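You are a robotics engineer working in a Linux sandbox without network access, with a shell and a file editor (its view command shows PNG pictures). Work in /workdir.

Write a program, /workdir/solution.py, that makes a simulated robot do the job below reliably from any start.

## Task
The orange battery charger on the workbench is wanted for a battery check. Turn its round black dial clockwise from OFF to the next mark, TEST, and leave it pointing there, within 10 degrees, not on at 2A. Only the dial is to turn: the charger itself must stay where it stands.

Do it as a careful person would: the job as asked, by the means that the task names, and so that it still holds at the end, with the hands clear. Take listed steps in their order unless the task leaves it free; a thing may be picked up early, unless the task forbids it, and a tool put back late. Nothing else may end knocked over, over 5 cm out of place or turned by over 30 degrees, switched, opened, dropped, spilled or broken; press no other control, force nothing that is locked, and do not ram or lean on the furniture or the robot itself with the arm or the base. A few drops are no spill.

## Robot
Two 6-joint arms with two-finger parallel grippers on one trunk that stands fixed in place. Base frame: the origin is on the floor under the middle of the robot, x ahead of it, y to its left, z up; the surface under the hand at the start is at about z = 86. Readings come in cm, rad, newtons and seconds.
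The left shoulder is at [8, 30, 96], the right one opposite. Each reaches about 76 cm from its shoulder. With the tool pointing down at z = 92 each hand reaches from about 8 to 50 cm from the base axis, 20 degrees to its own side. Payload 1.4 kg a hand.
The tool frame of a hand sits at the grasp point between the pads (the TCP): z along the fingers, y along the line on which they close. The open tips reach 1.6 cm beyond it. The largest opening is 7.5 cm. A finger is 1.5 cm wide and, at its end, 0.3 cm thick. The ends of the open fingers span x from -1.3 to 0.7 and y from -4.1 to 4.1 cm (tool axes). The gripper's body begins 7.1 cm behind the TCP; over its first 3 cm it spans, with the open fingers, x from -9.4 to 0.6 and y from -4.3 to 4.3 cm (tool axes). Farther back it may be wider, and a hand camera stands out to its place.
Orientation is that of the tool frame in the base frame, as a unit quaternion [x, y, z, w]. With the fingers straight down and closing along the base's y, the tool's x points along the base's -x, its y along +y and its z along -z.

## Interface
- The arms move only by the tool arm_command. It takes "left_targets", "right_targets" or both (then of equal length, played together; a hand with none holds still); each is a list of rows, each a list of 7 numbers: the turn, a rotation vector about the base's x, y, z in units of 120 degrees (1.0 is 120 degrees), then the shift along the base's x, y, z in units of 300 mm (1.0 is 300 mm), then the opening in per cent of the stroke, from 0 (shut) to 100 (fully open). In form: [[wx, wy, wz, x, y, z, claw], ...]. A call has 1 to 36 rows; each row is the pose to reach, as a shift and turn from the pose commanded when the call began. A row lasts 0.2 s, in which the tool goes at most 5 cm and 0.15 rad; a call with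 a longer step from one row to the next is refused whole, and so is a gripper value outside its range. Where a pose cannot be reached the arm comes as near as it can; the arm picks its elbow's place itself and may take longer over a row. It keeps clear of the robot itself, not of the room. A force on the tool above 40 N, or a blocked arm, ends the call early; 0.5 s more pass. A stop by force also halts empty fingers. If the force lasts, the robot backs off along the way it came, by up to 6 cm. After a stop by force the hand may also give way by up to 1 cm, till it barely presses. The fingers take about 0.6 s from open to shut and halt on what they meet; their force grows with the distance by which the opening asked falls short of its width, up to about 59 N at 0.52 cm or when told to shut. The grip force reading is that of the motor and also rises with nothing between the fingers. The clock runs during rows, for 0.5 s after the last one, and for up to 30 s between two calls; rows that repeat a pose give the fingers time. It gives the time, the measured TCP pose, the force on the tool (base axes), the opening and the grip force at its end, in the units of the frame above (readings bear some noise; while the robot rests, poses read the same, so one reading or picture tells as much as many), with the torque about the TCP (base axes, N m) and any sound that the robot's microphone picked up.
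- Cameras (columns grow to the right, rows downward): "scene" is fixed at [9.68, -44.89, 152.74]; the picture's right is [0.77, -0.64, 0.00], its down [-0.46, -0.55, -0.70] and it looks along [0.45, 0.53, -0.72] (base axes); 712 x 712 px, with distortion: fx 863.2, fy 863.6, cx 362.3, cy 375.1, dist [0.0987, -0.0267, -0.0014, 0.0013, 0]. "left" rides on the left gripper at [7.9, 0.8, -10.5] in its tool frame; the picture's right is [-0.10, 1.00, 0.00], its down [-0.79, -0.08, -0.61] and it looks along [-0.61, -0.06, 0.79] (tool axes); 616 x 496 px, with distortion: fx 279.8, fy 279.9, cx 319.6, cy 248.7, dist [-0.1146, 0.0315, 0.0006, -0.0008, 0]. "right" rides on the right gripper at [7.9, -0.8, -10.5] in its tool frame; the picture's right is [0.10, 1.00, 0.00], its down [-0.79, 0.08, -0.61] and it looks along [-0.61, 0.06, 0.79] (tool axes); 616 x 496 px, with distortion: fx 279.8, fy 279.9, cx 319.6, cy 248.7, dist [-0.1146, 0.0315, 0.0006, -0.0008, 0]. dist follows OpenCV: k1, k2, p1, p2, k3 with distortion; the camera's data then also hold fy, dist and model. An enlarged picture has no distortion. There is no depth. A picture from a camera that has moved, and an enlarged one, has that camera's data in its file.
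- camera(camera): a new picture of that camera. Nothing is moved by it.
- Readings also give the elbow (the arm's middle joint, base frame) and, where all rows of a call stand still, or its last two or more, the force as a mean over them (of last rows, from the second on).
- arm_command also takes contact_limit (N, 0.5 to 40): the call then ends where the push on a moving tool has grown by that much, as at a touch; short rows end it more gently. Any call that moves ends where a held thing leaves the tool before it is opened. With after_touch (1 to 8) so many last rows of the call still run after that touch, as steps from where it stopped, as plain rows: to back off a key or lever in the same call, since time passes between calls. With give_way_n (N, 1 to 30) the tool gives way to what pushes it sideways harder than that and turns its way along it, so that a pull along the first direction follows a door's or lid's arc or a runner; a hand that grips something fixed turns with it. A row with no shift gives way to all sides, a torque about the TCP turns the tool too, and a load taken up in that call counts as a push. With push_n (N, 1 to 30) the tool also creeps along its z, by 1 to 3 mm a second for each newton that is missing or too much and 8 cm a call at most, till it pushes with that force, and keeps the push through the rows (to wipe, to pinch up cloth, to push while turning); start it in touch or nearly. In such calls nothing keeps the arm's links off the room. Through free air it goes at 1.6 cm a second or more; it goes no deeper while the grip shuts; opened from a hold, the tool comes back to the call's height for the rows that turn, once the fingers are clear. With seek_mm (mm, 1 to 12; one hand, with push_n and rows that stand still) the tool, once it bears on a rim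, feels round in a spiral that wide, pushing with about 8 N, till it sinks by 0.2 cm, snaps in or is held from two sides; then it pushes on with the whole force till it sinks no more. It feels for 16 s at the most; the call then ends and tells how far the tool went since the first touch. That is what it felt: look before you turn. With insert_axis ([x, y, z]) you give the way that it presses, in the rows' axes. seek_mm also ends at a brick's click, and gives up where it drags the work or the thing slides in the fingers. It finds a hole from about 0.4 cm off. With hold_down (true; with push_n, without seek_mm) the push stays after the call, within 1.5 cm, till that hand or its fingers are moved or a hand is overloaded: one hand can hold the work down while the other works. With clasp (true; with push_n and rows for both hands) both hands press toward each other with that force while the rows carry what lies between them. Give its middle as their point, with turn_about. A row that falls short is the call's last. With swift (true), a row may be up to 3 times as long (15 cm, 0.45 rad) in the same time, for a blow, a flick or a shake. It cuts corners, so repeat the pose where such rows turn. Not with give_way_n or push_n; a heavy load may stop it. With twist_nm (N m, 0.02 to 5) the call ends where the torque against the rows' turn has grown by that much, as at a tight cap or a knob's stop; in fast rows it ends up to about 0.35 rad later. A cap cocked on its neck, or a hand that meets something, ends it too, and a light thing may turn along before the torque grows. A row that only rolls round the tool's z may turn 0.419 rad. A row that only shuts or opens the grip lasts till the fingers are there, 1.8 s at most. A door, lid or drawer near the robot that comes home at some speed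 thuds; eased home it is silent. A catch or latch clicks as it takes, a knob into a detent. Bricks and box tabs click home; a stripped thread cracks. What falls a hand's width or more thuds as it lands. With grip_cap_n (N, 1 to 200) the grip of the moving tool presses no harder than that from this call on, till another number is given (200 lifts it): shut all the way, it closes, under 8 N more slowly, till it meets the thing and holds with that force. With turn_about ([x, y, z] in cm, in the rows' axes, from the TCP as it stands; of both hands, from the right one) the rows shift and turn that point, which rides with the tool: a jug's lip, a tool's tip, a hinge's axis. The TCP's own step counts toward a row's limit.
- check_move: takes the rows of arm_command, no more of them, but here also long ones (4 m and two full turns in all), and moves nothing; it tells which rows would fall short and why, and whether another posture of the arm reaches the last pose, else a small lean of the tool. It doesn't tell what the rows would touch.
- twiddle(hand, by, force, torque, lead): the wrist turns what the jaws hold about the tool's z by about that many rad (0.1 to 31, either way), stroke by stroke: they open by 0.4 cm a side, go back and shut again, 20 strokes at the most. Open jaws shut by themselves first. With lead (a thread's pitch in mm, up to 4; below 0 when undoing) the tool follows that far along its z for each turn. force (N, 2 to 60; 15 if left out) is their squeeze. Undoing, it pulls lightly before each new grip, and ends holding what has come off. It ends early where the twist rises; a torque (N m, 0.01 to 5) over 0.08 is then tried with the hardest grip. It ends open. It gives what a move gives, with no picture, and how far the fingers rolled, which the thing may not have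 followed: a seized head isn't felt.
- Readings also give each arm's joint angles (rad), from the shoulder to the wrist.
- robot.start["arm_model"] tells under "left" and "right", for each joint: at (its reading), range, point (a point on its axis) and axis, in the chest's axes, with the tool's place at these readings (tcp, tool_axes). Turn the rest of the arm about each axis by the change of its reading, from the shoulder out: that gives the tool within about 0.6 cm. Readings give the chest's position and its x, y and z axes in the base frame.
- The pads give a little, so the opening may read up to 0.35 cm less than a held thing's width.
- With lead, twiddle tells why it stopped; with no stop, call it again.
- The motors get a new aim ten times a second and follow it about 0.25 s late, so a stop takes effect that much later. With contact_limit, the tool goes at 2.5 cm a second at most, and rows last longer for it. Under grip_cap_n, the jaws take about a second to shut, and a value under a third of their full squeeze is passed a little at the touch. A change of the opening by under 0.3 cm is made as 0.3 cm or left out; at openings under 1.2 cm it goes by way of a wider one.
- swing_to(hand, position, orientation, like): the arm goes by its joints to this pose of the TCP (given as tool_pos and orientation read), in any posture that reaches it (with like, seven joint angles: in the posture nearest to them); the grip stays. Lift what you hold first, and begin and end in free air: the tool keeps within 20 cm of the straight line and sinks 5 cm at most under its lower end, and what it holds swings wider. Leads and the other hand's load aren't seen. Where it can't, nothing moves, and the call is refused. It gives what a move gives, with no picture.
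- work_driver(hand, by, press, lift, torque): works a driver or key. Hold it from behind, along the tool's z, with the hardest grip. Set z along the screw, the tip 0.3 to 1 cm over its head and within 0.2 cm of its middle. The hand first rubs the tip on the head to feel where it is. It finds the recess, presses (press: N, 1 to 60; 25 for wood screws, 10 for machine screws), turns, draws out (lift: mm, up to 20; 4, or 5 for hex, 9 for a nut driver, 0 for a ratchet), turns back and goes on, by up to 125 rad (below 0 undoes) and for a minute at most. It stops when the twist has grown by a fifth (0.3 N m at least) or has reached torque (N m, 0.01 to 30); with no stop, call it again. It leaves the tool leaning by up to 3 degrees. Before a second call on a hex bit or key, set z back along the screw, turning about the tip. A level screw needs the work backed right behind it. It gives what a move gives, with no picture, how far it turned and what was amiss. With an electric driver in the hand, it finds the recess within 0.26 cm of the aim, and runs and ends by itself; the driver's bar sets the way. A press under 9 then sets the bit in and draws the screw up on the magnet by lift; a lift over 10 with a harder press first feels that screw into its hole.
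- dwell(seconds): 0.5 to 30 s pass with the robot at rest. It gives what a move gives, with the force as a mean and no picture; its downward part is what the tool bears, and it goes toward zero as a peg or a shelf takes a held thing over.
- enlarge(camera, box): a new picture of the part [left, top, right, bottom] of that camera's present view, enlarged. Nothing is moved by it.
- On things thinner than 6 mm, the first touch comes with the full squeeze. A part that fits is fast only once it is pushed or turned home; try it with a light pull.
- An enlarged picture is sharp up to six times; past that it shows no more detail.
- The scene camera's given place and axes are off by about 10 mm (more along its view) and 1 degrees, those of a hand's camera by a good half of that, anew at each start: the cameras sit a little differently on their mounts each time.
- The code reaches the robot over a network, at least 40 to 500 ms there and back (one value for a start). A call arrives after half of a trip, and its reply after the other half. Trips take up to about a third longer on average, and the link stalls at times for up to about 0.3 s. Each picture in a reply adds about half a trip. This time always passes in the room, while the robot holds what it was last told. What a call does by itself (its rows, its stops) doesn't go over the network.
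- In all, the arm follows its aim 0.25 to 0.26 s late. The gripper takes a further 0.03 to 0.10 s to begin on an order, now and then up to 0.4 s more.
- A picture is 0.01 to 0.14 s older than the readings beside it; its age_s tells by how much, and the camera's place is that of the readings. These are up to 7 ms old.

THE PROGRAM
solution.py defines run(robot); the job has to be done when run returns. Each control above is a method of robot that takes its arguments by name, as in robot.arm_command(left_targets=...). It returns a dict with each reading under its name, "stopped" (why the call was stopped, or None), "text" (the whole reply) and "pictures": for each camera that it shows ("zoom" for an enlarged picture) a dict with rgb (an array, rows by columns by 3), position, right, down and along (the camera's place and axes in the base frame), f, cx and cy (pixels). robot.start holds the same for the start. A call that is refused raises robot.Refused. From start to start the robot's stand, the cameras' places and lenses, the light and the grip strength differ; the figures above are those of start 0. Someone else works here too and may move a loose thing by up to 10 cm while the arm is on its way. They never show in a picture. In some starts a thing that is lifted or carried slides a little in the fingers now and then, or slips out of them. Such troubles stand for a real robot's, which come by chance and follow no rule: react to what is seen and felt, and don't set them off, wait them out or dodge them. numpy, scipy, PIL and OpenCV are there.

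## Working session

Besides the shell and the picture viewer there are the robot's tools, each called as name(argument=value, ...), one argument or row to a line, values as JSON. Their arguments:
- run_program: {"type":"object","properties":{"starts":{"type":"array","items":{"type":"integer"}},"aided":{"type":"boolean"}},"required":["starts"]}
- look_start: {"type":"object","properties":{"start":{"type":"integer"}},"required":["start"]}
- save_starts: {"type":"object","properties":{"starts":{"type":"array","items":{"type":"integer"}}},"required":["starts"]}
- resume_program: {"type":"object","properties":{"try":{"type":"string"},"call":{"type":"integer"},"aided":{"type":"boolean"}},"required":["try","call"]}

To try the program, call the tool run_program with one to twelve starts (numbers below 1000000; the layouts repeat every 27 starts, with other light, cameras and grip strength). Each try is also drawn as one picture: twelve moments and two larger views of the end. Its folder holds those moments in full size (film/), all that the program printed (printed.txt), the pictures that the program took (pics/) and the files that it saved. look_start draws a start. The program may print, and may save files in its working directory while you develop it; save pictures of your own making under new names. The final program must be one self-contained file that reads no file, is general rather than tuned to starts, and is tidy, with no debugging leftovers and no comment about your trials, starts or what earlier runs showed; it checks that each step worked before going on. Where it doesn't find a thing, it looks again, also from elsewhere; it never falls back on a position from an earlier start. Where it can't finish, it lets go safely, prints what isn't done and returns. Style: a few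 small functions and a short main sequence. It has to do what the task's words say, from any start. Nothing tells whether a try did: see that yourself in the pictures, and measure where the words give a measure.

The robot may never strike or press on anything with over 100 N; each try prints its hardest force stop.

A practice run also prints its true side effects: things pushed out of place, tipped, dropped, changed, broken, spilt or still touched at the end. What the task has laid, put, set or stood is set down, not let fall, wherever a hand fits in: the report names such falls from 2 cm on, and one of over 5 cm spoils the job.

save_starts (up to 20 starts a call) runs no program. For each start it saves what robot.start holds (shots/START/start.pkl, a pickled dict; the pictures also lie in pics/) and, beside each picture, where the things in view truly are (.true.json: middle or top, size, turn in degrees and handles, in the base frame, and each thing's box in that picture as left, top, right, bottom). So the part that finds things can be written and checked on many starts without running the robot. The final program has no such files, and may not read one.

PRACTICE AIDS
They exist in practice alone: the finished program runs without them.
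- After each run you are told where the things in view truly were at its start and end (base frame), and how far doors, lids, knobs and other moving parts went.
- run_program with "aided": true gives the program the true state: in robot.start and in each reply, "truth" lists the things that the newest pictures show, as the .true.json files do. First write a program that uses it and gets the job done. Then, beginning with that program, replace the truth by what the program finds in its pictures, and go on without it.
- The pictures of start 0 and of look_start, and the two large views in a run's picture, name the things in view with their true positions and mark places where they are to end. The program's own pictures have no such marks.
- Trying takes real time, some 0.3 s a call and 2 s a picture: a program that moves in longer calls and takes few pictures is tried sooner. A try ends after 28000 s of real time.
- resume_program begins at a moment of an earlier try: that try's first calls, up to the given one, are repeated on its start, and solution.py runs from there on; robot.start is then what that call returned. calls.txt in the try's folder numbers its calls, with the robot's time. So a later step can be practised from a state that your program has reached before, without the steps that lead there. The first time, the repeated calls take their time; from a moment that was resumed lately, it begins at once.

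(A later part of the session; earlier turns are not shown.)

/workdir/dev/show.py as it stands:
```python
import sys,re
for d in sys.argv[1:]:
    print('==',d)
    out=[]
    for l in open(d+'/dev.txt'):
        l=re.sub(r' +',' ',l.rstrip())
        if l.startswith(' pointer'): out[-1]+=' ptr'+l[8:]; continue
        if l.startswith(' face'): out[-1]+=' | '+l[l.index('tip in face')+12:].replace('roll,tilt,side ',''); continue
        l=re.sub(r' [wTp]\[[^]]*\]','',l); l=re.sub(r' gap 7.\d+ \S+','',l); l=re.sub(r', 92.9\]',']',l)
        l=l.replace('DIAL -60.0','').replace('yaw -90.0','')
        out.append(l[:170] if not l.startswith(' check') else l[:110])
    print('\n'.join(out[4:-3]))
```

```bash
cd /workdir && wc dev/main.py && awk 'length>120' dev/main.py && cat dev/main.py
```

```text
  409  2264 19228 dev/main.py
"""Turn the battery charger's dial from OFF to TEST.

The charger's face is located by the letters printed on it, as seen by the hand's camera. That camera is
first calibrated on the fingertips, so every aim is measured relative to the fingers themselves.

Lengths are in cm. The face's frame has its origin on the dial's axis, x to the right, y down and z into
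the charger. Dial angles are in degrees, clockwise from straight up.
"""
from collections import namedtuple

import cv2
import numpy as np
from scipy import ndimage
from scipy.optimize import least_squares
from scipy.spatial.transform import Rotation

Pose = namedtuple("Pose", "at turn")

# Middles of the letters on the face.
PRINT = {
    "OFF": [(-4.31, -1.59), (-3.60, -1.65), (-2.91, -1.65)],
    "TEST": [(-2.33, -3.55), (-1.78, -3.46), (-1.09, -3.45), (-0.50, -3.55)],
    "2A": [(0.95, -3.43), (1.68, -3.41)],
    "10A": [(2.48, -1.55), (3.13, -1.59), (3.88, -1.56)],
    "HAZELVOLT 10": [(-13.40, -4.75), (-12.54, -4.71), (-11.76, -4.73), (-11.06, -4.74), (-10.36, -4.64),
                     (-9.60, -4.77), (-8.74, -4.74), (-8.04, -4.65), (-7.29, -4.86), (-6.28, -4.70),
                     (-5.63, -4.74)],
    "12 V lead-acid": [(-13.53, 2.08), (-12.87, 2.05), (-11.84, 2.01), (-10.95, 2.01), (-10.47, 2.12),
                       (-9.79, 2.16), (-9.08, 2.07), (-8.02, 2.16), (-7.41, 2.13), (-6.89, 2.13), (-6.34, 2.07)],
    "Clamps on before": [(-13.52, 3.89), (-13.01, 3.86), (-12.61, 3.98), (-11.95, 3.93), (-11.28, 4.01),
                         (-10.72, 3.96), (-9.93, 3.96), (-9.36, 3.93), (-8.57, 3.91), (-8.02, 3.95),
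                         (-7.58, 3.84), (-7.15, 3.96), (-6.71, 3.91), (-6.27, 3.95)],
    "switching": [(-5.48, 3.96), (-4.88, 3.95), (-4.11, 3.91), (-3.71, 3.96), (-3.18, 3.89), (-2.34, 3.93),
                  (-1.76, 4.03)],
}
LETTERS = np.array([(x, y, 0.0) for word in PRINT.values() for x, y in word])
ANCHOR_PAIRS = [(0, 11), (1, 9), (2, 10), (5, 11), (0, 8), (0, 54), (10, 53), (11, 54), (9, 49), (7, 21)]
FEWEST_LETTERS = 9
FACE_MIDDLE, FACE_AREA = np.array([-5.2, -0.4, 0.0]), 200.0
FACING_ROBOT = Rotation.from_matrix([[0, 0, 1], [-1, 0, 0], [0, -1, 0]])

TEST, TOLERANCE = -20.0, 4.0
BAR_FRONT, BAR_WIDTH = 2.4, 0.8      # the dial's grip bar, which carries the white pointer line
GRIP, HOVER = 1.65, 5.0              # distances of the fingertips from the face
LIFT = 1.5                           # extra height of the hand while it hovers
RUN_UP = {"left": 20, "right": 10}   # degrees of roll that lead up to the grip
TILTS = {"left": (25, 21, 18), "right": (25, 21, 18, 16, 14)}

TIP = np.array([0.6, 0.0, 1.6])      # midway between the fingertips, in the tool frame
TIP_SPREAD = np.array([0.0, 3.95, 0.0])

# Where the hand looks for the charger: ahead, to its own side, height, and its heading toward that side.
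VIEWS = [(48, 8, 104, 0), (42, 14, 106, -25), (42, 14, 106, 20), (44, 4, 110, 0)]


class Trouble(Exception):
    """A step did not work."""


class OutOfReach(Trouble):
    """This arm cannot do the job."""


# ---------------------------------------------------------------- seeing

def axes(picture):
    return np.array([picture["right"], picture["down"], picture["along"]])


def project(picture, points):
    seen = (points - picture["position"]) @ axes(picture).T
    return seen[..., :2] / seen[..., 2:] * picture["f"] + [picture["cx"], picture["cy"]]


def rays(picture, pixels):
    """Directions through these pixels in the camera's axes, at unit depth."""
    return np.c_[(pixels - np.array([picture["cx"], picture["cy"]])) / picture["f"], np.ones(len(pixels))]


def place(pose, points):
    return pose.at + pose.turn.apply(points)


def gray(picture):
    light = cv2.cvtColor(picture["rgb"], cv2.COLOR_RGB2GRAY).astype(np.float32)
    return cv2.GaussianBlur(light, (0, 0), 0.6) / 255


def fingertip_pixels(pictures):
    """Tips of the two big shapes that are dark in all pictures, whatever lies behind them."""
    light = np.max([gray(p) / np.percentile(gray(p), 65) for p in pictures], axis=0)
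    dark = ndimage.binary_opening(light < 0.52, np.ones((3, 3)))
    on_left = np.arange(dark.shape[1]) < dark.shape[1] / 2
    tips = []
    for half in (on_left, ~on_left):
        labels, count = ndimage.label(dark & half)
        if not count:
            raise Trouble("a fingertip is not in the picture")
        rows, columns = np.nonzero(labels == np.bincount(labels.ravel())[1:].argmax() + 1)
        tips.append((columns[rows < rows.min() + 6].mean(), rows.min()))
    return np.array(tips)


def rough_faces(picture):
    """Guesses at the face: dark patches framed by orange, the largest first."""
    hue, saturation, value = cv2.split(cv2.cvtColor(picture["rgb"], cv2.COLOR_RGB2HSV))
    for least in (140, 175, 115):
        orange = ((hue > 6) & (hue < 28) & (saturation > least) & (value > 60)).astype(np.uint8)
        outlines, _ = cv2.findContours(cv2.dilate(orange, np.ones((5, 5))), cv2.RETR_EXTERNAL, cv2.CHAIN_APPROX_NONE)
        for hull in sorted(map(cv2.convexHull, outlines), key=cv2.contourArea, reverse=True)[:5]:
            inside = cv2.fillConvexPoly(np.zeros_like(orange), hull, 1) > 0
            rows, columns = np.nonzero(inside & (value < 100) & (orange == 0))
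            if len(rows) > max(1200, 0.3 * inside.sum()):
                depth = picture["f"] * np.sqrt(FACE_AREA / len(rows))
                ray = rays(picture, np.array([[columns.mean(), rows.mean()]]))[0] @ axes(picture)
                yield Pose(picture["position"] + depth * ray - FACING_ROBOT.apply(FACE_MIDDLE), FACING_ROBOT)


def letter_pixels(picture, pixels_per_cm):
    """Middles of the letter-sized light marks on a dark ground."""
    light = gray(picture) ** 2
    small, large = (np.ones((int(cm * pixels_per_cm / 2) * 2 + 1,) * 2, np.uint8) for cm in (0.5, 0.7))
    ground = cv2.morphologyEx(light, cv2.MORPH_OPEN, small)
    peak = cv2.dilate(light - ground, large)
    ink = (light - ground > 0.5 * peak) & (peak > ground + 0.03)
    _, _, stats, middles = cv2.connectedComponentsWithStats(ink.astype(np.uint8))
    area = stats[:, cv2.CC_STAT_AREA] / pixels_per_cm ** 2
    return middles[(area > 0.02) & (area < 0.6)]


def match_letters(picture, pixels, guess):
    """Distances from each mark to each letter, for the shift, scale and turn of the print that fits best."""
    model = LETTERS[:, :2] @ [1, 1j]
    best, best_score = np.full((1, len(model)), np.inf), 0
    for yaw in (0, -20, 20):
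        into_face = (Rotation.from_euler("z", yaw, degrees=True) * guess.turn).inv()
        eye = into_face.apply(picture["position"] - guess.at)
        sights = into_face.apply(rays(picture, pixels) @ axes(picture))
        marks = (eye - sights * eye[2] / sights[:, 2:])[:, :2] @ [1, 1j]
        for i, j in ANCHOR_PAIRS:
            scales = (marks[:, None] - marks) / (model[i] - model[j])
            for a, b in np.argwhere((abs(scales) > 0.7) & (abs(scales) < 1.4) & (abs(np.angle(scales)) < 0.25)):
                gaps = abs((marks[:, None] - marks[b]) / scales[a, b] + model[j] - model)
                score = np.exp(-(gaps.min(axis=0) / 0.12) ** 2).sum()
                if score > best_score:
                    best, best_score = gaps, score
    return best


def fit_face(picture, guess, askew):
    """The pose that lays the face's letters on those seen, or None. The guess may be so many rad askew."""
    pixels_per_cm = picture["f"] / abs((guess.at - picture["position"]) @ picture["along"])
    pixels = letter_pixels(picture, pixels_per_cm)
    if len(pixels) < FEWEST_LETTERS:
        return None

    def moved(change):
        return Pose(guess.at + change[:3], Rotation.from_rotvec(change[3:]) * guess.turn)

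    def misses(change, letters, marks):
        return (project(picture, place(moved(change), letters)) - marks) / pixels_per_cm

    def misfit(change, letters, marks, gate):
        return np.r_[misses(change, letters, marks).ravel() * 3 / gate, change[3:] / askew]

    gaps, change = match_letters(picture, pixels, guess), np.zeros(6)
    for gate in (0.2, 0.2, 0.15, 0.1, 0.06, 0.06):
        found = gaps.min(axis=0) < gate
        if found.sum() < FEWEST_LETTERS:
            return None
        pairs = LETTERS[found], pixels[gaps.argmin(axis=0)[found]]
        change = least_squares(misfit, change, args=(*pairs, gate), loss="soft_l1").x
        gaps = np.linalg.norm(misses(change, LETTERS, pixels[:, None]), axis=2)
    return moved(change) if np.count_nonzero(gaps.min(axis=0) < 0.04) >= FEWEST_LETTERS else None


def pointer_angle(picture, face):
    """The direction of the thin white line that runs out from the dial's axis."""
    angles, offsets, along, across = np.ix_(np.arange(-80, 81), np.linspace(-0.2, 0.2, 21),
                                            np.linspace(0.65, 1.55, 19), [-0.17, -0.04, 0.04, 0.17])
    spots = np.exp(1j * np.radians(angles - 90)) * (along + 1j * (offsets + across))
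    points = np.c_[spots.real.ravel(), spots.imag.ravel(), np.full(spots.size, -BAR_FRONT)]
    light = ndimage.map_coordinates(gray(picture), project(picture, place(face, points)).T[::-1], order=1)
    contrast = (np.log(light + 0.03).reshape(spots.shape) @ [-0.5, 0.5, 0.5, -0.5]).mean(axis=2)
    if contrast.max() < 0.35:
        raise Trouble("the dial's pointer is not to be seen")
    return np.average(angles.ravel(), weights=np.maximum(contrast - 0.85 * contrast.max(), 0).sum(axis=1))


# ---------------------------------------------------------------- moving

def pointing(face, angle, tilt, distance, lift=0.0):
    """The hand's pose with its fingertips on the dial's axis and its jaws flat to the bar at this angle.

    The hand comes in tilted from the pointer's end, which keeps its camera clear of the bench.
    """
    turn = face.turn * Rotation.from_euler("ZY", [angle + 90, tilt], degrees=True)
    return Pose(place(face, [0, -lift, -distance]), turn)


class Hand:
    """One arm with its gripper and camera. Its poses are those of the point between the fingertips."""

    def __init__(self, robot, side):
        self.robot, self.side, self.reply = robot, side, robot.start
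        self.opening, self.camera_error = 100, np.zeros(3)
        self.home, self.home_picture = self.pose, robot.start["pictures"][side]
        self.outward = np.sign(self.home.at[1])
        self.picture_size = np.array(self.home_picture["rgb"].shape[1::-1])

    def read(self, name):
        return self.reply[f"{self.side}_{name}"]

    @property
    def pose(self):
        turn = Rotation.from_quat(self.read("orientation"))
        return Pose(self.read("tool_pos") + turn.apply(TIP), turn)

    def way_to(self, goal):
        """The turn and the shift that lead to this pose."""
        now = self.pose
        return np.array([(goal.turn * now.turn.inv()).as_rotvec(), goal.at - now.at])

    def targets(self, ways):
        lever = self.pose.turn.apply(TIP)
        rows = [np.r_[turn / np.radians(120), (shift + lever - Rotation.from_rotvec(turn).apply(lever)) / 30,
                      self.opening].tolist() for turn, shift in ways]
        return {f"{self.side}_targets": rows}

    def move(self, *goals, speed=1.0):
        ways = [np.zeros((2, 3))]
        for way in map(self.way_to, goals):
            steps = (np.linalg.norm(way - ways[-1], axis=1) / [0.1, 2.5]).max() / speed
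            ways.extend(np.linspace(ways[-1], way, min(int(steps) + 2, 36 // len(goals)))[1:])
        self.reply = self.robot.arm_command(**self.targets(ways[1:] + ways[-1:]))
        if self.reply["stopped"]:
            raise Trouble(f"the arm was stopped: {self.reply['stopped']}")

    def jaws(self, opening):
        self.opening = opening
        self.reply = self.robot.arm_command(**self.targets(np.zeros((3, 2, 3))), grip_cap_n=45)
        return self.read("finger_gap")

    def reaches(self, *goals):
        return "fall short" not in self.robot.check_move(**self.targets(map(self.way_to, goals)))["text"]

    def picture(self, box):
        picture = self.robot.enlarge(camera=self.side, box=[int(edge) for edge in box])["pictures"]["zoom"]
        return {**picture, "position": picture["position"] + self.camera_error @ axes(picture)}

    def picture_of(self, point, radius):
        """An enlarged picture of what lies within this radius of the point."""
        now, camera, size = self.pose, self.home_picture, self.picture_size
        point = place(self.home, now.turn.inv().apply(point - now.at))
        middle = project(camera, point)
        half = camera["f"] * radius / abs((point - camera["position"]) @ camera["along"]) * size / size[0]
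        return self.picture([*np.clip(middle - half, 0, size - 60), *np.clip(middle + half, 60, size)])


# ---------------------------------------------------------------- the steps

def calibrate(hand):
    """Lift the hand and find from the fingertips in its pictures where its camera really sits."""
    pictures = []
    for ahead, aside in ((-5, 0), (0, 0), (0, -6), (-6, -8)):
        hand.move(Pose(hand.home.at + [ahead, aside * hand.outward, 9], hand.home.turn))
        picture = hand.picture([190, 130, 450, 330])
        pictures.append(picture)
        if len(pictures) < 2:
            continue
        expected = (place(hand.pose, [-TIP_SPREAD, TIP_SPREAD]) - picture["position"]) @ axes(picture).T
        seen = rays(picture, fingertip_pixels(pictures))
        fit = least_squares(lambda error: np.cross(expected - error, seen).ravel(), np.zeros(3))
        if np.linalg.norm(fit.x) < 3 and np.abs(fit.fun).max() < 0.25:
            hand.camera_error += fit.x
            return
    raise Trouble("the fingertips are not to be made out")


def find_face(hand):
    """Look for the charger from one view after another."""
    for x, y, z, heading in VIEWS:
        turn = Rotation.from_euler("z", hand.outward * heading, degrees=True) * FACING_ROBOT
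        hand.move(pointing(Pose(np.array([x, hand.outward * y, z]), turn), 0, 30, 0))
        for guess in rough_faces(hand.picture([0, 0, *hand.picture_size])):
            face = fit_face(hand.picture_of(place(guess, FACE_MIDDLE), 15), guess, askew=0.15)
            if face:
                return face
    raise Trouble("the charger is not to be found")


def inspect(hand, face):
    """A close picture of the dial, and the face as that picture shows it."""
    picture = hand.picture_of(face.at, 8)
    face = fit_face(picture, face, askew=0.015)
    if not face:
        raise Trouble("the charger's face is no longer where it was")
    return picture, face


def choose_tilt(hand, face, angle):
    """The steepest tilt at which the whole turn is in reach with some to spare."""
    for tilt in TILTS[hand.side]:
        if hand.reaches(*(pointing(face, a, tilt, GRIP - 0.6) for a in (angle, TEST + 3))):
            return tilt
    raise OutOfReach("the dial is out of reach")


def roll_up_to(hand, face, angle, tilt, distance, lift=0.0):
    """Bring the open jaws to this pose, ending with a roll in the direction of the coming turn.

    That takes up the joints' friction the same way every time, so the hand lands where it is sent.
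    """
    run_up = RUN_UP[hand.side] * np.sign(TEST - angle)
    hand.move(*(pointing(face, a, tilt, distance, lift) for a in (angle - run_up, angle)), speed=0.5)


def rehearse(hand, face, angle, tilt):
    """Look from both ends of the turn, to learn how far per degree the arm's readings drift off the dial."""
    hand.move(pointing(face, TEST, tilt, HOVER, LIFT))
    _, at_end = inspect(hand, face)
    roll_up_to(hand, at_end, angle, tilt, HOVER, LIFT)
    _, face = inspect(hand, at_end)
    if np.linalg.norm(at_end.at - face.at) > 2:
        raise Trouble("the charger's face is no longer where it was")
    return face, (at_end.at - face.at) / (TEST - angle)


def line_up(hand, face, angle, tilt):
    """Move and look again until the open jaws stand square on either side of the bar."""
    for count in range(12):
        roll_up_to(hand, face, angle, tilt, GRIP)
        picture, face = inspect(hand, face)
        angle = pointer_angle(picture, face)
        turn, shift = hand.way_to(pointing(face, angle, tilt, GRIP))
        along, across, _ = hand.pose.turn.inv().apply(shift)
        misses = np.abs([along, across, face.turn.inv().apply(shift)[2], np.linalg.norm(turn)])
        if (misses < np.array([0.35, 0.12, 0.16, 0.04]) * (1 + count / 10)).all():
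            return face
    raise Trouble("the hand does not settle at the dial")


def grip_and_turn(hand, face, drift):
    """Shut the jaws on the bar, roll them about the dial's axis until they lie toward TEST, and let go."""
    gap = hand.jaws(0)
    if abs(gap - BAR_WIDTH) > 0.5:
        raise Trouble(f"the jaws shut to {gap:.1f} cm, which is not the dial's bar")
    for _ in range(3):
        _, face = inspect(hand, face)
        across = (face.turn.inv() * hand.pose.turn).apply([0, -1, 0])
        left_to_go = TEST - np.degrees(np.arctan2(across[1], across[0]))
        if abs(left_to_go) < 3:
            break
        roll = Rotation.from_rotvec(face.turn.apply([0, 0, np.radians(left_to_go)]))
        axis = face.at + drift * left_to_go
        hand.move(Pose(axis + roll.apply(hand.pose.at - face.at), roll * hand.pose.turn), speed=0.4)
    if hand.jaws(100) < 5:
        raise Trouble("the jaws do not open")


def set_dial(hand):
    """One go at the dial. Returns the pointer's angle as seen with the fingers clear of it."""
    face = find_face(hand)
    hand.move(pointing(face, -50, 21, 2 * HOVER, LIFT))
    picture, face = inspect(hand, face)
    angle = pointer_angle(picture, face)
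    if abs(angle - TEST) > TOLERANCE:
        tilt = choose_tilt(hand, face, angle)
        face, drift = rehearse(hand, face, angle, tilt)
        face = line_up(hand, face, angle, tilt)
        grip_and_turn(hand, face, drift)
        hand.move(Pose(hand.pose.at + face.turn.apply([0, -2, GRIP - HOVER]), hand.pose.turn), speed=0.5)
        angle = pointer_angle(*inspect(hand, face))
    return angle


def park(hand):
    """Let go, draw the hand back and up, and bring it to rest above where it began."""
    try:
        hand.jaws(100)
        hand.move(Pose(place(hand.pose, [0, 0, -5]) + [0, 0, 2], hand.pose.turn), speed=0.5)
        hand.move(Pose(hand.home.at + [0, 0, 10], hand.home.turn))
    except (Trouble, hand.robot.Refused) as trouble:
        print(f"The {hand.side} hand is not parked: {trouble}.")


def work_with(hand):
    """Set the dial with this hand, beginning anew where a go fails. Tells whether it points at TEST."""
    for _ in range(3):
        try:
            calibrate(hand)
            miss = set_dial(hand) - TEST
            print(f"The pointer is {miss:+.1f} degrees from TEST.")
            if abs(miss) <= TOLERANCE:
                return True
        except (Trouble, hand.robot.Refused) as trouble:
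            print(f"With the {hand.side} hand, {trouble}.")
            if isinstance(trouble, OutOfReach):
                break
        finally:
            park(hand)
    return False


def run(robot):
    for side in ("left", "right"):
        if work_with(Hand(robot, side)):
            return
    print("Not done: the dial was not seen to point at TEST.")
```

```bash
cd /workdir && ls runs | tail -30 && for d in runs/012_start*; do echo == $d; python dev/show.py $d | tail -40; done
```

```text
007_start0
007_start2
007_start3
008_start0
008_start1
008_start2
008_start3
009_start0
009_start4
009_start6
010_start108
010_start109
010_start110
010_start111
010_start114
010_start115
010_start117
010_start118
010_start120
010_start130
010_start135
010_start138
011_start109
011_start117
011_start130
011_start135
012_start109
012_start114
012_start117
012_start135
== runs/012_start109
== runs/012_start109
11.6 l n11 d[10.07 -3.31 -9.45] F[-2.9, -0.3, 1.0] q [0.429, 0.478, 2.009]  [68.2, 4.9]  | [ 1.24 -1.16 -9.77] [-50.7 22.3 -1.4] ptr -59.6
 check every row is in reach
14.7 l n7 d[4.83 0.59 0.9 ] F[-4.5, 3.0, -0.1] q [0.442, 0.578, 1.602]  [68.2, 4.9]  | [-0.22 -2.12 -4.93] [-20.9 24.1 0.4]
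20.9 l n25 d[ 0.01 0.39 -1.13] F[0.6, 0.4, -1.9] q [0.314, 0.66, 1.813]  [68.2, 4.9]  | [-0.09 0.16 -4.72] [-60.2 26.8 -1.8]
 drift [ 0.42 -0.11 -0.2 ]
25.4 l n16 d[ 3.01 -0.21 0.25] F[0.2, 1.0, -2.7] q [0.305, 0.756, 1.67]  [68.2, 4.9]  | [ 0.18 0.1 -1.67] [-59.5 25.2 -0.3] ptr -60.5
29.1 l n3 d[0. 0. 0.] F[1.7, 0.5, -1.0] gap 0.9 38.3 q [0.305, 0.754, 1.67] DIAL -59.9 [68.2, 4.9]  | [ 0.14 0.09 -1.62] [-59.2 25.1 -0.5]
34.3 l n19 d[ 0.37 -0.66 0.25] F[-1.6, 2.0, -2.6] gap 0.9 37.3 q [0.424, 0.723, 1.44] heard: click DIAL -21.2 [68.2, 4.9]  | [ 0.04 0.13 -1.63] [-20.4 24.7 -0.3]
36.8 l n3 d[0. 0. 0.] F[-2.8, 1.3, -1.5] q [0.428, 0.723, 1.431] DIAL -19.9 [68.2, 4.9] 
38.6 l n5 d[-3.44 0.12 1.83] F[4.9, -2.0, 0.6] q [0.456, 0.595, 1.56] DIAL -19.9 [68.2, 4.9]  | [ 0.21 -2.05 -4.7 ] [-19.1 24.8 0.3] ptr -20.3
== runs/012_start114
== runs/012_start114
9.7 l n11 d[ 15.01 -11.99 -12.79] F[-5.4, 2.0, 0.7] q [0.552, 0.789, 1.527]  [73.2, -5.1]  | [ 0.1 0.34 -11.53] [-48.9 21.9 -0.9] ptr -59.8
 check left hand would fall short: row 2 (row 2: the arm is stretched; short by 0.6 cm and 0.436 rad; no clear
 check left hand would fall short: row 2 (row 2: the arm is stretched; short by 0.5 cm and 0.314 rad; no clear
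 check left hand would fall short: row 2 (row 2: the arm is stretched; short by 0.5 cm and 0.175 rad; no clear
11.3 l n3 d[0. 0. 0.] F[-4.1, 2.3, 0.2] q [0.552, 0.789, 1.527]  [73.2, -5.1] 
13.1 l n6 d[-4.53 1.47 3.51] F[4.6, -1.4, 0.1] q [0.565, 0.597, 1.737]  [73.2, -5.1] 
17.0 l n17 d[-18.3 32.09 3.64] F[-4.0, 0.3, -2.2] q [0.01, 0.401, 1.278]  [73.2, -5.1]
18.8 r n6 d[-5. 0. 9.] F[0.0, -0.4, -1.1] q [-0.007, 0.23, 1.599]  [73.2, -5.1]
20.3 r n4 d[5.1 0.1 0.31] F[-4.4, 0.3, -1.7] q [-0.003, 0.408, 1.321]  [73.2, -5.1]
 camera error [-0. -0.39 -0.3 ]
23.4 r n12 d[ 7.05 22.24 7.19] F[-1.2, -0.5, 1.9] q [0.656, 0.113, 1.702]  [73.2, -5.1] 
26.4 r n10 d[15.75 4.43 -9.13] F[-6.0, -5.1, 0.6] q [0.675, 0.942, 1.096]  [73.2, -5.1]  | [-0.71 -2.08 -9.36] [-51. 21.9 -0.3] ptr -60.1
 check right hand would fall short: row 1, 2 (row 1: the arm is stretched; short by 3.2 cm and 0.052 rad; anot
 check right hand would fall short: row 1, 2 (row 1: the arm is stretched; short by 1.8 cm and 0.035 rad; anot
 check right hand would fall short: row 1 (row 1: the arm is stretched; short by 0.3 cm and 0.0 rad; another p
 check every row is in reach
28.9 r n7 d[ 4.24 -1.32 -0.32] F[4.1, 2.1, -0.9] q [0.548, 0.901, 1.208]  [73.2, -5.1]  | [ 0.14 0.16 -5.11] [-21. 17.2 0.3]
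34.1 r n22 d[0.05 0.52 1.25] F[3.4, 2.6, -2.2] q [0.623, 1.08, 1.004]  [73.2, -5.1]  | [-0.22 -1.39 -4.84] [-60.4 16.5 -0.7]
 drift [0.14 0.14 0.28]
36.7 r n9 d[ 3.24 -0.13 -1.28] F[7.9, 5.6, -1.0] q [0.592, 1.246, 0.728]  [73.2, -5.1]  | [-0.24 -0.64 -1.69] [-59.8 15.6 0.1] ptr -60.1
39.3 r n9 d[ 0.08 -0.17 -0.65] F[7.2, 5.4, -1.6] q [0.59, 1.276, 0.705]  [73.2, -5.1]  | [-0.02 0.4 -1.68] [-60.4 16.7 -0.3] ptr -59.9
42.1 r n9 d[-0. -0.08 0.39] F[4.2, 4.0, -2.1] q [0.586, 1.255, 0.742]  [73.2, -5.1]  | [ 0.01 -0.04 -1.53] [-59.7 15.6 0.3] ptr -60.2
45.2 r n3 d[0. 0. 0.] F[3.1, 1.9, -0.2] gap 0.9 37.8 q [0.585, 1.246, 0.754] DIAL -59.5 [73.2, -5.1]  | [ 0.03 0.02 -1.5 ] [-59.3 15.3 -0.1]
49.8 r n19 d[ 0.12 -0.39 0.64] F[4.1, 2.2, -2.7] gap 0.9 37.4 q [0.513, 1.031, 0.988] heard: click DIAL -20.2 [73.2, -5.1]  | [ 0.05 0.11 -1.52] [-20.2 15.3 -0.1]
51.6 r n3 d[0. 0. 0.] F[6.6, 3.9, -0.1] q [0.51, 1.026, 0.988] DIAL -20.2 [73.2, -5.1] 
53.2 r n5 d[-3.45 -0.15 1.83] F[6.5, 3.6, -0.1] q [0.532, 0.86, 1.216] DIAL -20.2 [73.2, -5.1]  | [ 0.9 -2.04 -4.56] [-20.1 15.5 0. ] ptr -20.0
== runs/012_start117
== runs/012_start117
10.2 l n11 d[ 14.86 -13.95 -8.06] F[-4.5, 1.2, 1.1] q [0.588, 0.745, 1.518]  [73.2, -5.1]  | [ 1.8 -1.75 -9.91] [-50. 21.1 -0.8] ptr -59.9
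 check left hand would fall short: row 2 (row 2: the arm is stretched; short by 0.3 cm and 0.087 rad; no clear
 check every row is in reach
12.8 l n7 d[4.94 1.21 0.19] F[-7.4, 5.1, -0.7] q [0.578, 0.941, 0.986]  [73.2, -5.1]  | [ 0.33 -2.22 -5.07] [-20.9 21.1 0.6]
18.7 l n25 d[ 0.14 0.8 -1.26] F[0.8, 0.3, -2.1] q [0.48, 0.939, 1.342]  [73.2, -5.1]  | [-0.45 1.16 -4.2 ] [-60.2 21.7 -2.3]
 drift [ 0.87 -0.09 -0.52]
22.8 l n16 d[ 2.45 -0.45 1.27] F[-1.0, 1.9, -1.8] q [0.468, 1.026, 1.162]  [73.2, -5.1]  | [ 0.27 -0.14 -1.7 ] [-60.7 20.9 -0.2] ptr -59.0
26.7 l n15 d[ 0.07 0.25 -0.13] F[-0.6, 0.3, -3.2] q [0.461, 1.018, 1.171]  [73.2, -5.1]  | [-0.25 0.07 -1.68] [-58.8 21.4 0.1] ptr -59.6
30.9 l n16 d[ 0.01 -0.25 0.07] F[-4.3, 2.3, -0.7] q [0.466, 1.03, 1.159]  [73.3, -5.1]  | [-0.07 -0.01 -1.53] [-59.4 20.7 0. ] ptr -59.5
34.2 l n3 d[0. 0. 0.] F[-1.9, 1.1, 0.1] gap 0.88 38.9 q [0.468, 1.028, 1.155] DIAL -59.5 [73.3, -5.1]  | [-0.03 -0.03 -1.56] [-59.3 20.6 -0.1]
39.0 l n19 d[ 0.8 -0.67 0.02] F[-6.2, 5.4, -4.0] gap 0.88 39.3 q [0.546, 1.148, 0.674] DIAL -21.9 [73.1, -5.1]  | [-0.02 -0.02 -1.57] [-21.5 20.7 0.3]
41.0 l n3 d[0. 0. 0.] F[-2.8, 2.0, -1.5] q [0.548, 1.148, 0.668] heard: click DIAL -19.7 [73.1, -5.1] 
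42.6 l n5 d[-3.46 0.21 1.8 ] F[7.7, -5.3, -0.2] q [0.578, 0.948, 0.974] DIAL -19.7 [73.1, -5.1]  | [-0.07 -2.14 -4.57] [-19.1 20.7 0.8] ptr -19.7
== runs/012_start135
== runs/012_start135
9.9 l n11 d[ 15.05 -13.37 -9.83] F[-5.0, 2.4, 0.4] q [0.576, 0.764, 1.525]  [73.2, -5.1]  | [ 1.07 -0.96 -10.1 ] [-49.5 21.9 -0.7] ptr -59.6
 check left hand would fall short: row 2 (row 2: the arm is stretched; short by 0.4 cm and 0.14 rad; no clear 
 check every row is in reach
12.3 l n7 d[5.06 0.45 1.06] F[-7.9, 5.7, -0.5] q [0.581, 0.97, 0.956]  [73.2, -5.1]  | [-0.22 -2.21 -4.76] [-21.2 20.6 0. ]
18.0 l n25 d[-0.17 0.35 -1.2 ] F[0.6, 1.4, -2.7] q [0.49, 0.958, 1.319]  [73.2, -5.1]  | [ 0.02 1.16 -4.84] [-59.5 23. -1.2]
 drift [ 0.4 -0.05 -0.34]
22.1 l n16 d[ 3.08 -0.08 1.27] F[7.5, -3.3, -3.3] q [0.473, 1.059, 1.101]  [73.2, -5.1]  | [ 0.06 -0.14 -1.56] [-59.8 20.9 -0.2] ptr -60.1
26.2 l n16 d[-0.08 0.07 -0.16] F[0.0, 0.8, -2.6] q [0.471, 1.056, 1.121]  [73.2, -5.1]  | [-0.03 -0.06 -1.69] [-60.2 20.9 -0. ] ptr -59.4
29.4 l n3 d[0. 0. 0.] F[0.8, -0.2, -0.5] gap 0.9 44.3 q [0.471, 1.054, 1.112] DIAL -59.4 [73.2, -5.1]  | [-0.13 -0.06 -1.62] [-59.4 20.9 -0.4]
34.0 l n19 d[ 0.35 -0.7 0.21] F[-11.6, 8.1, -4.3] gap 0.9 44.6 q [0.553, 1.183, 0.618] heard: click DIAL -21.6 [73.2, -5.1]  | [-0.06 -0.11 -1.63] [-21.3 21.3 -0.2]
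35.8 l n3 d[0. 0. 0.] F[-1.1, 0.5, 0.3] q [0.557, 1.18, 0.572] DIAL -19.9 [73.2, -5.1] 
37.5 l n5 d[-3.45 0.07 1.82] F[8.4, -5.2, 1.0] q [0.586, 0.976, 0.93] DIAL -19.9 [73.2, -5.1]  | [ 0. -2.33 -4.88] [-19.8 21. 0.8] ptr -19.8
```

```bash
cd /workdir && cp dev/main.py solution.py && python -c "import solution; print('ok')" && grep -n -i -E "truth|open\(|debug|start ?[0-9]|trial" solution.py; rm -rf __pycache__
```

```text
ok
```

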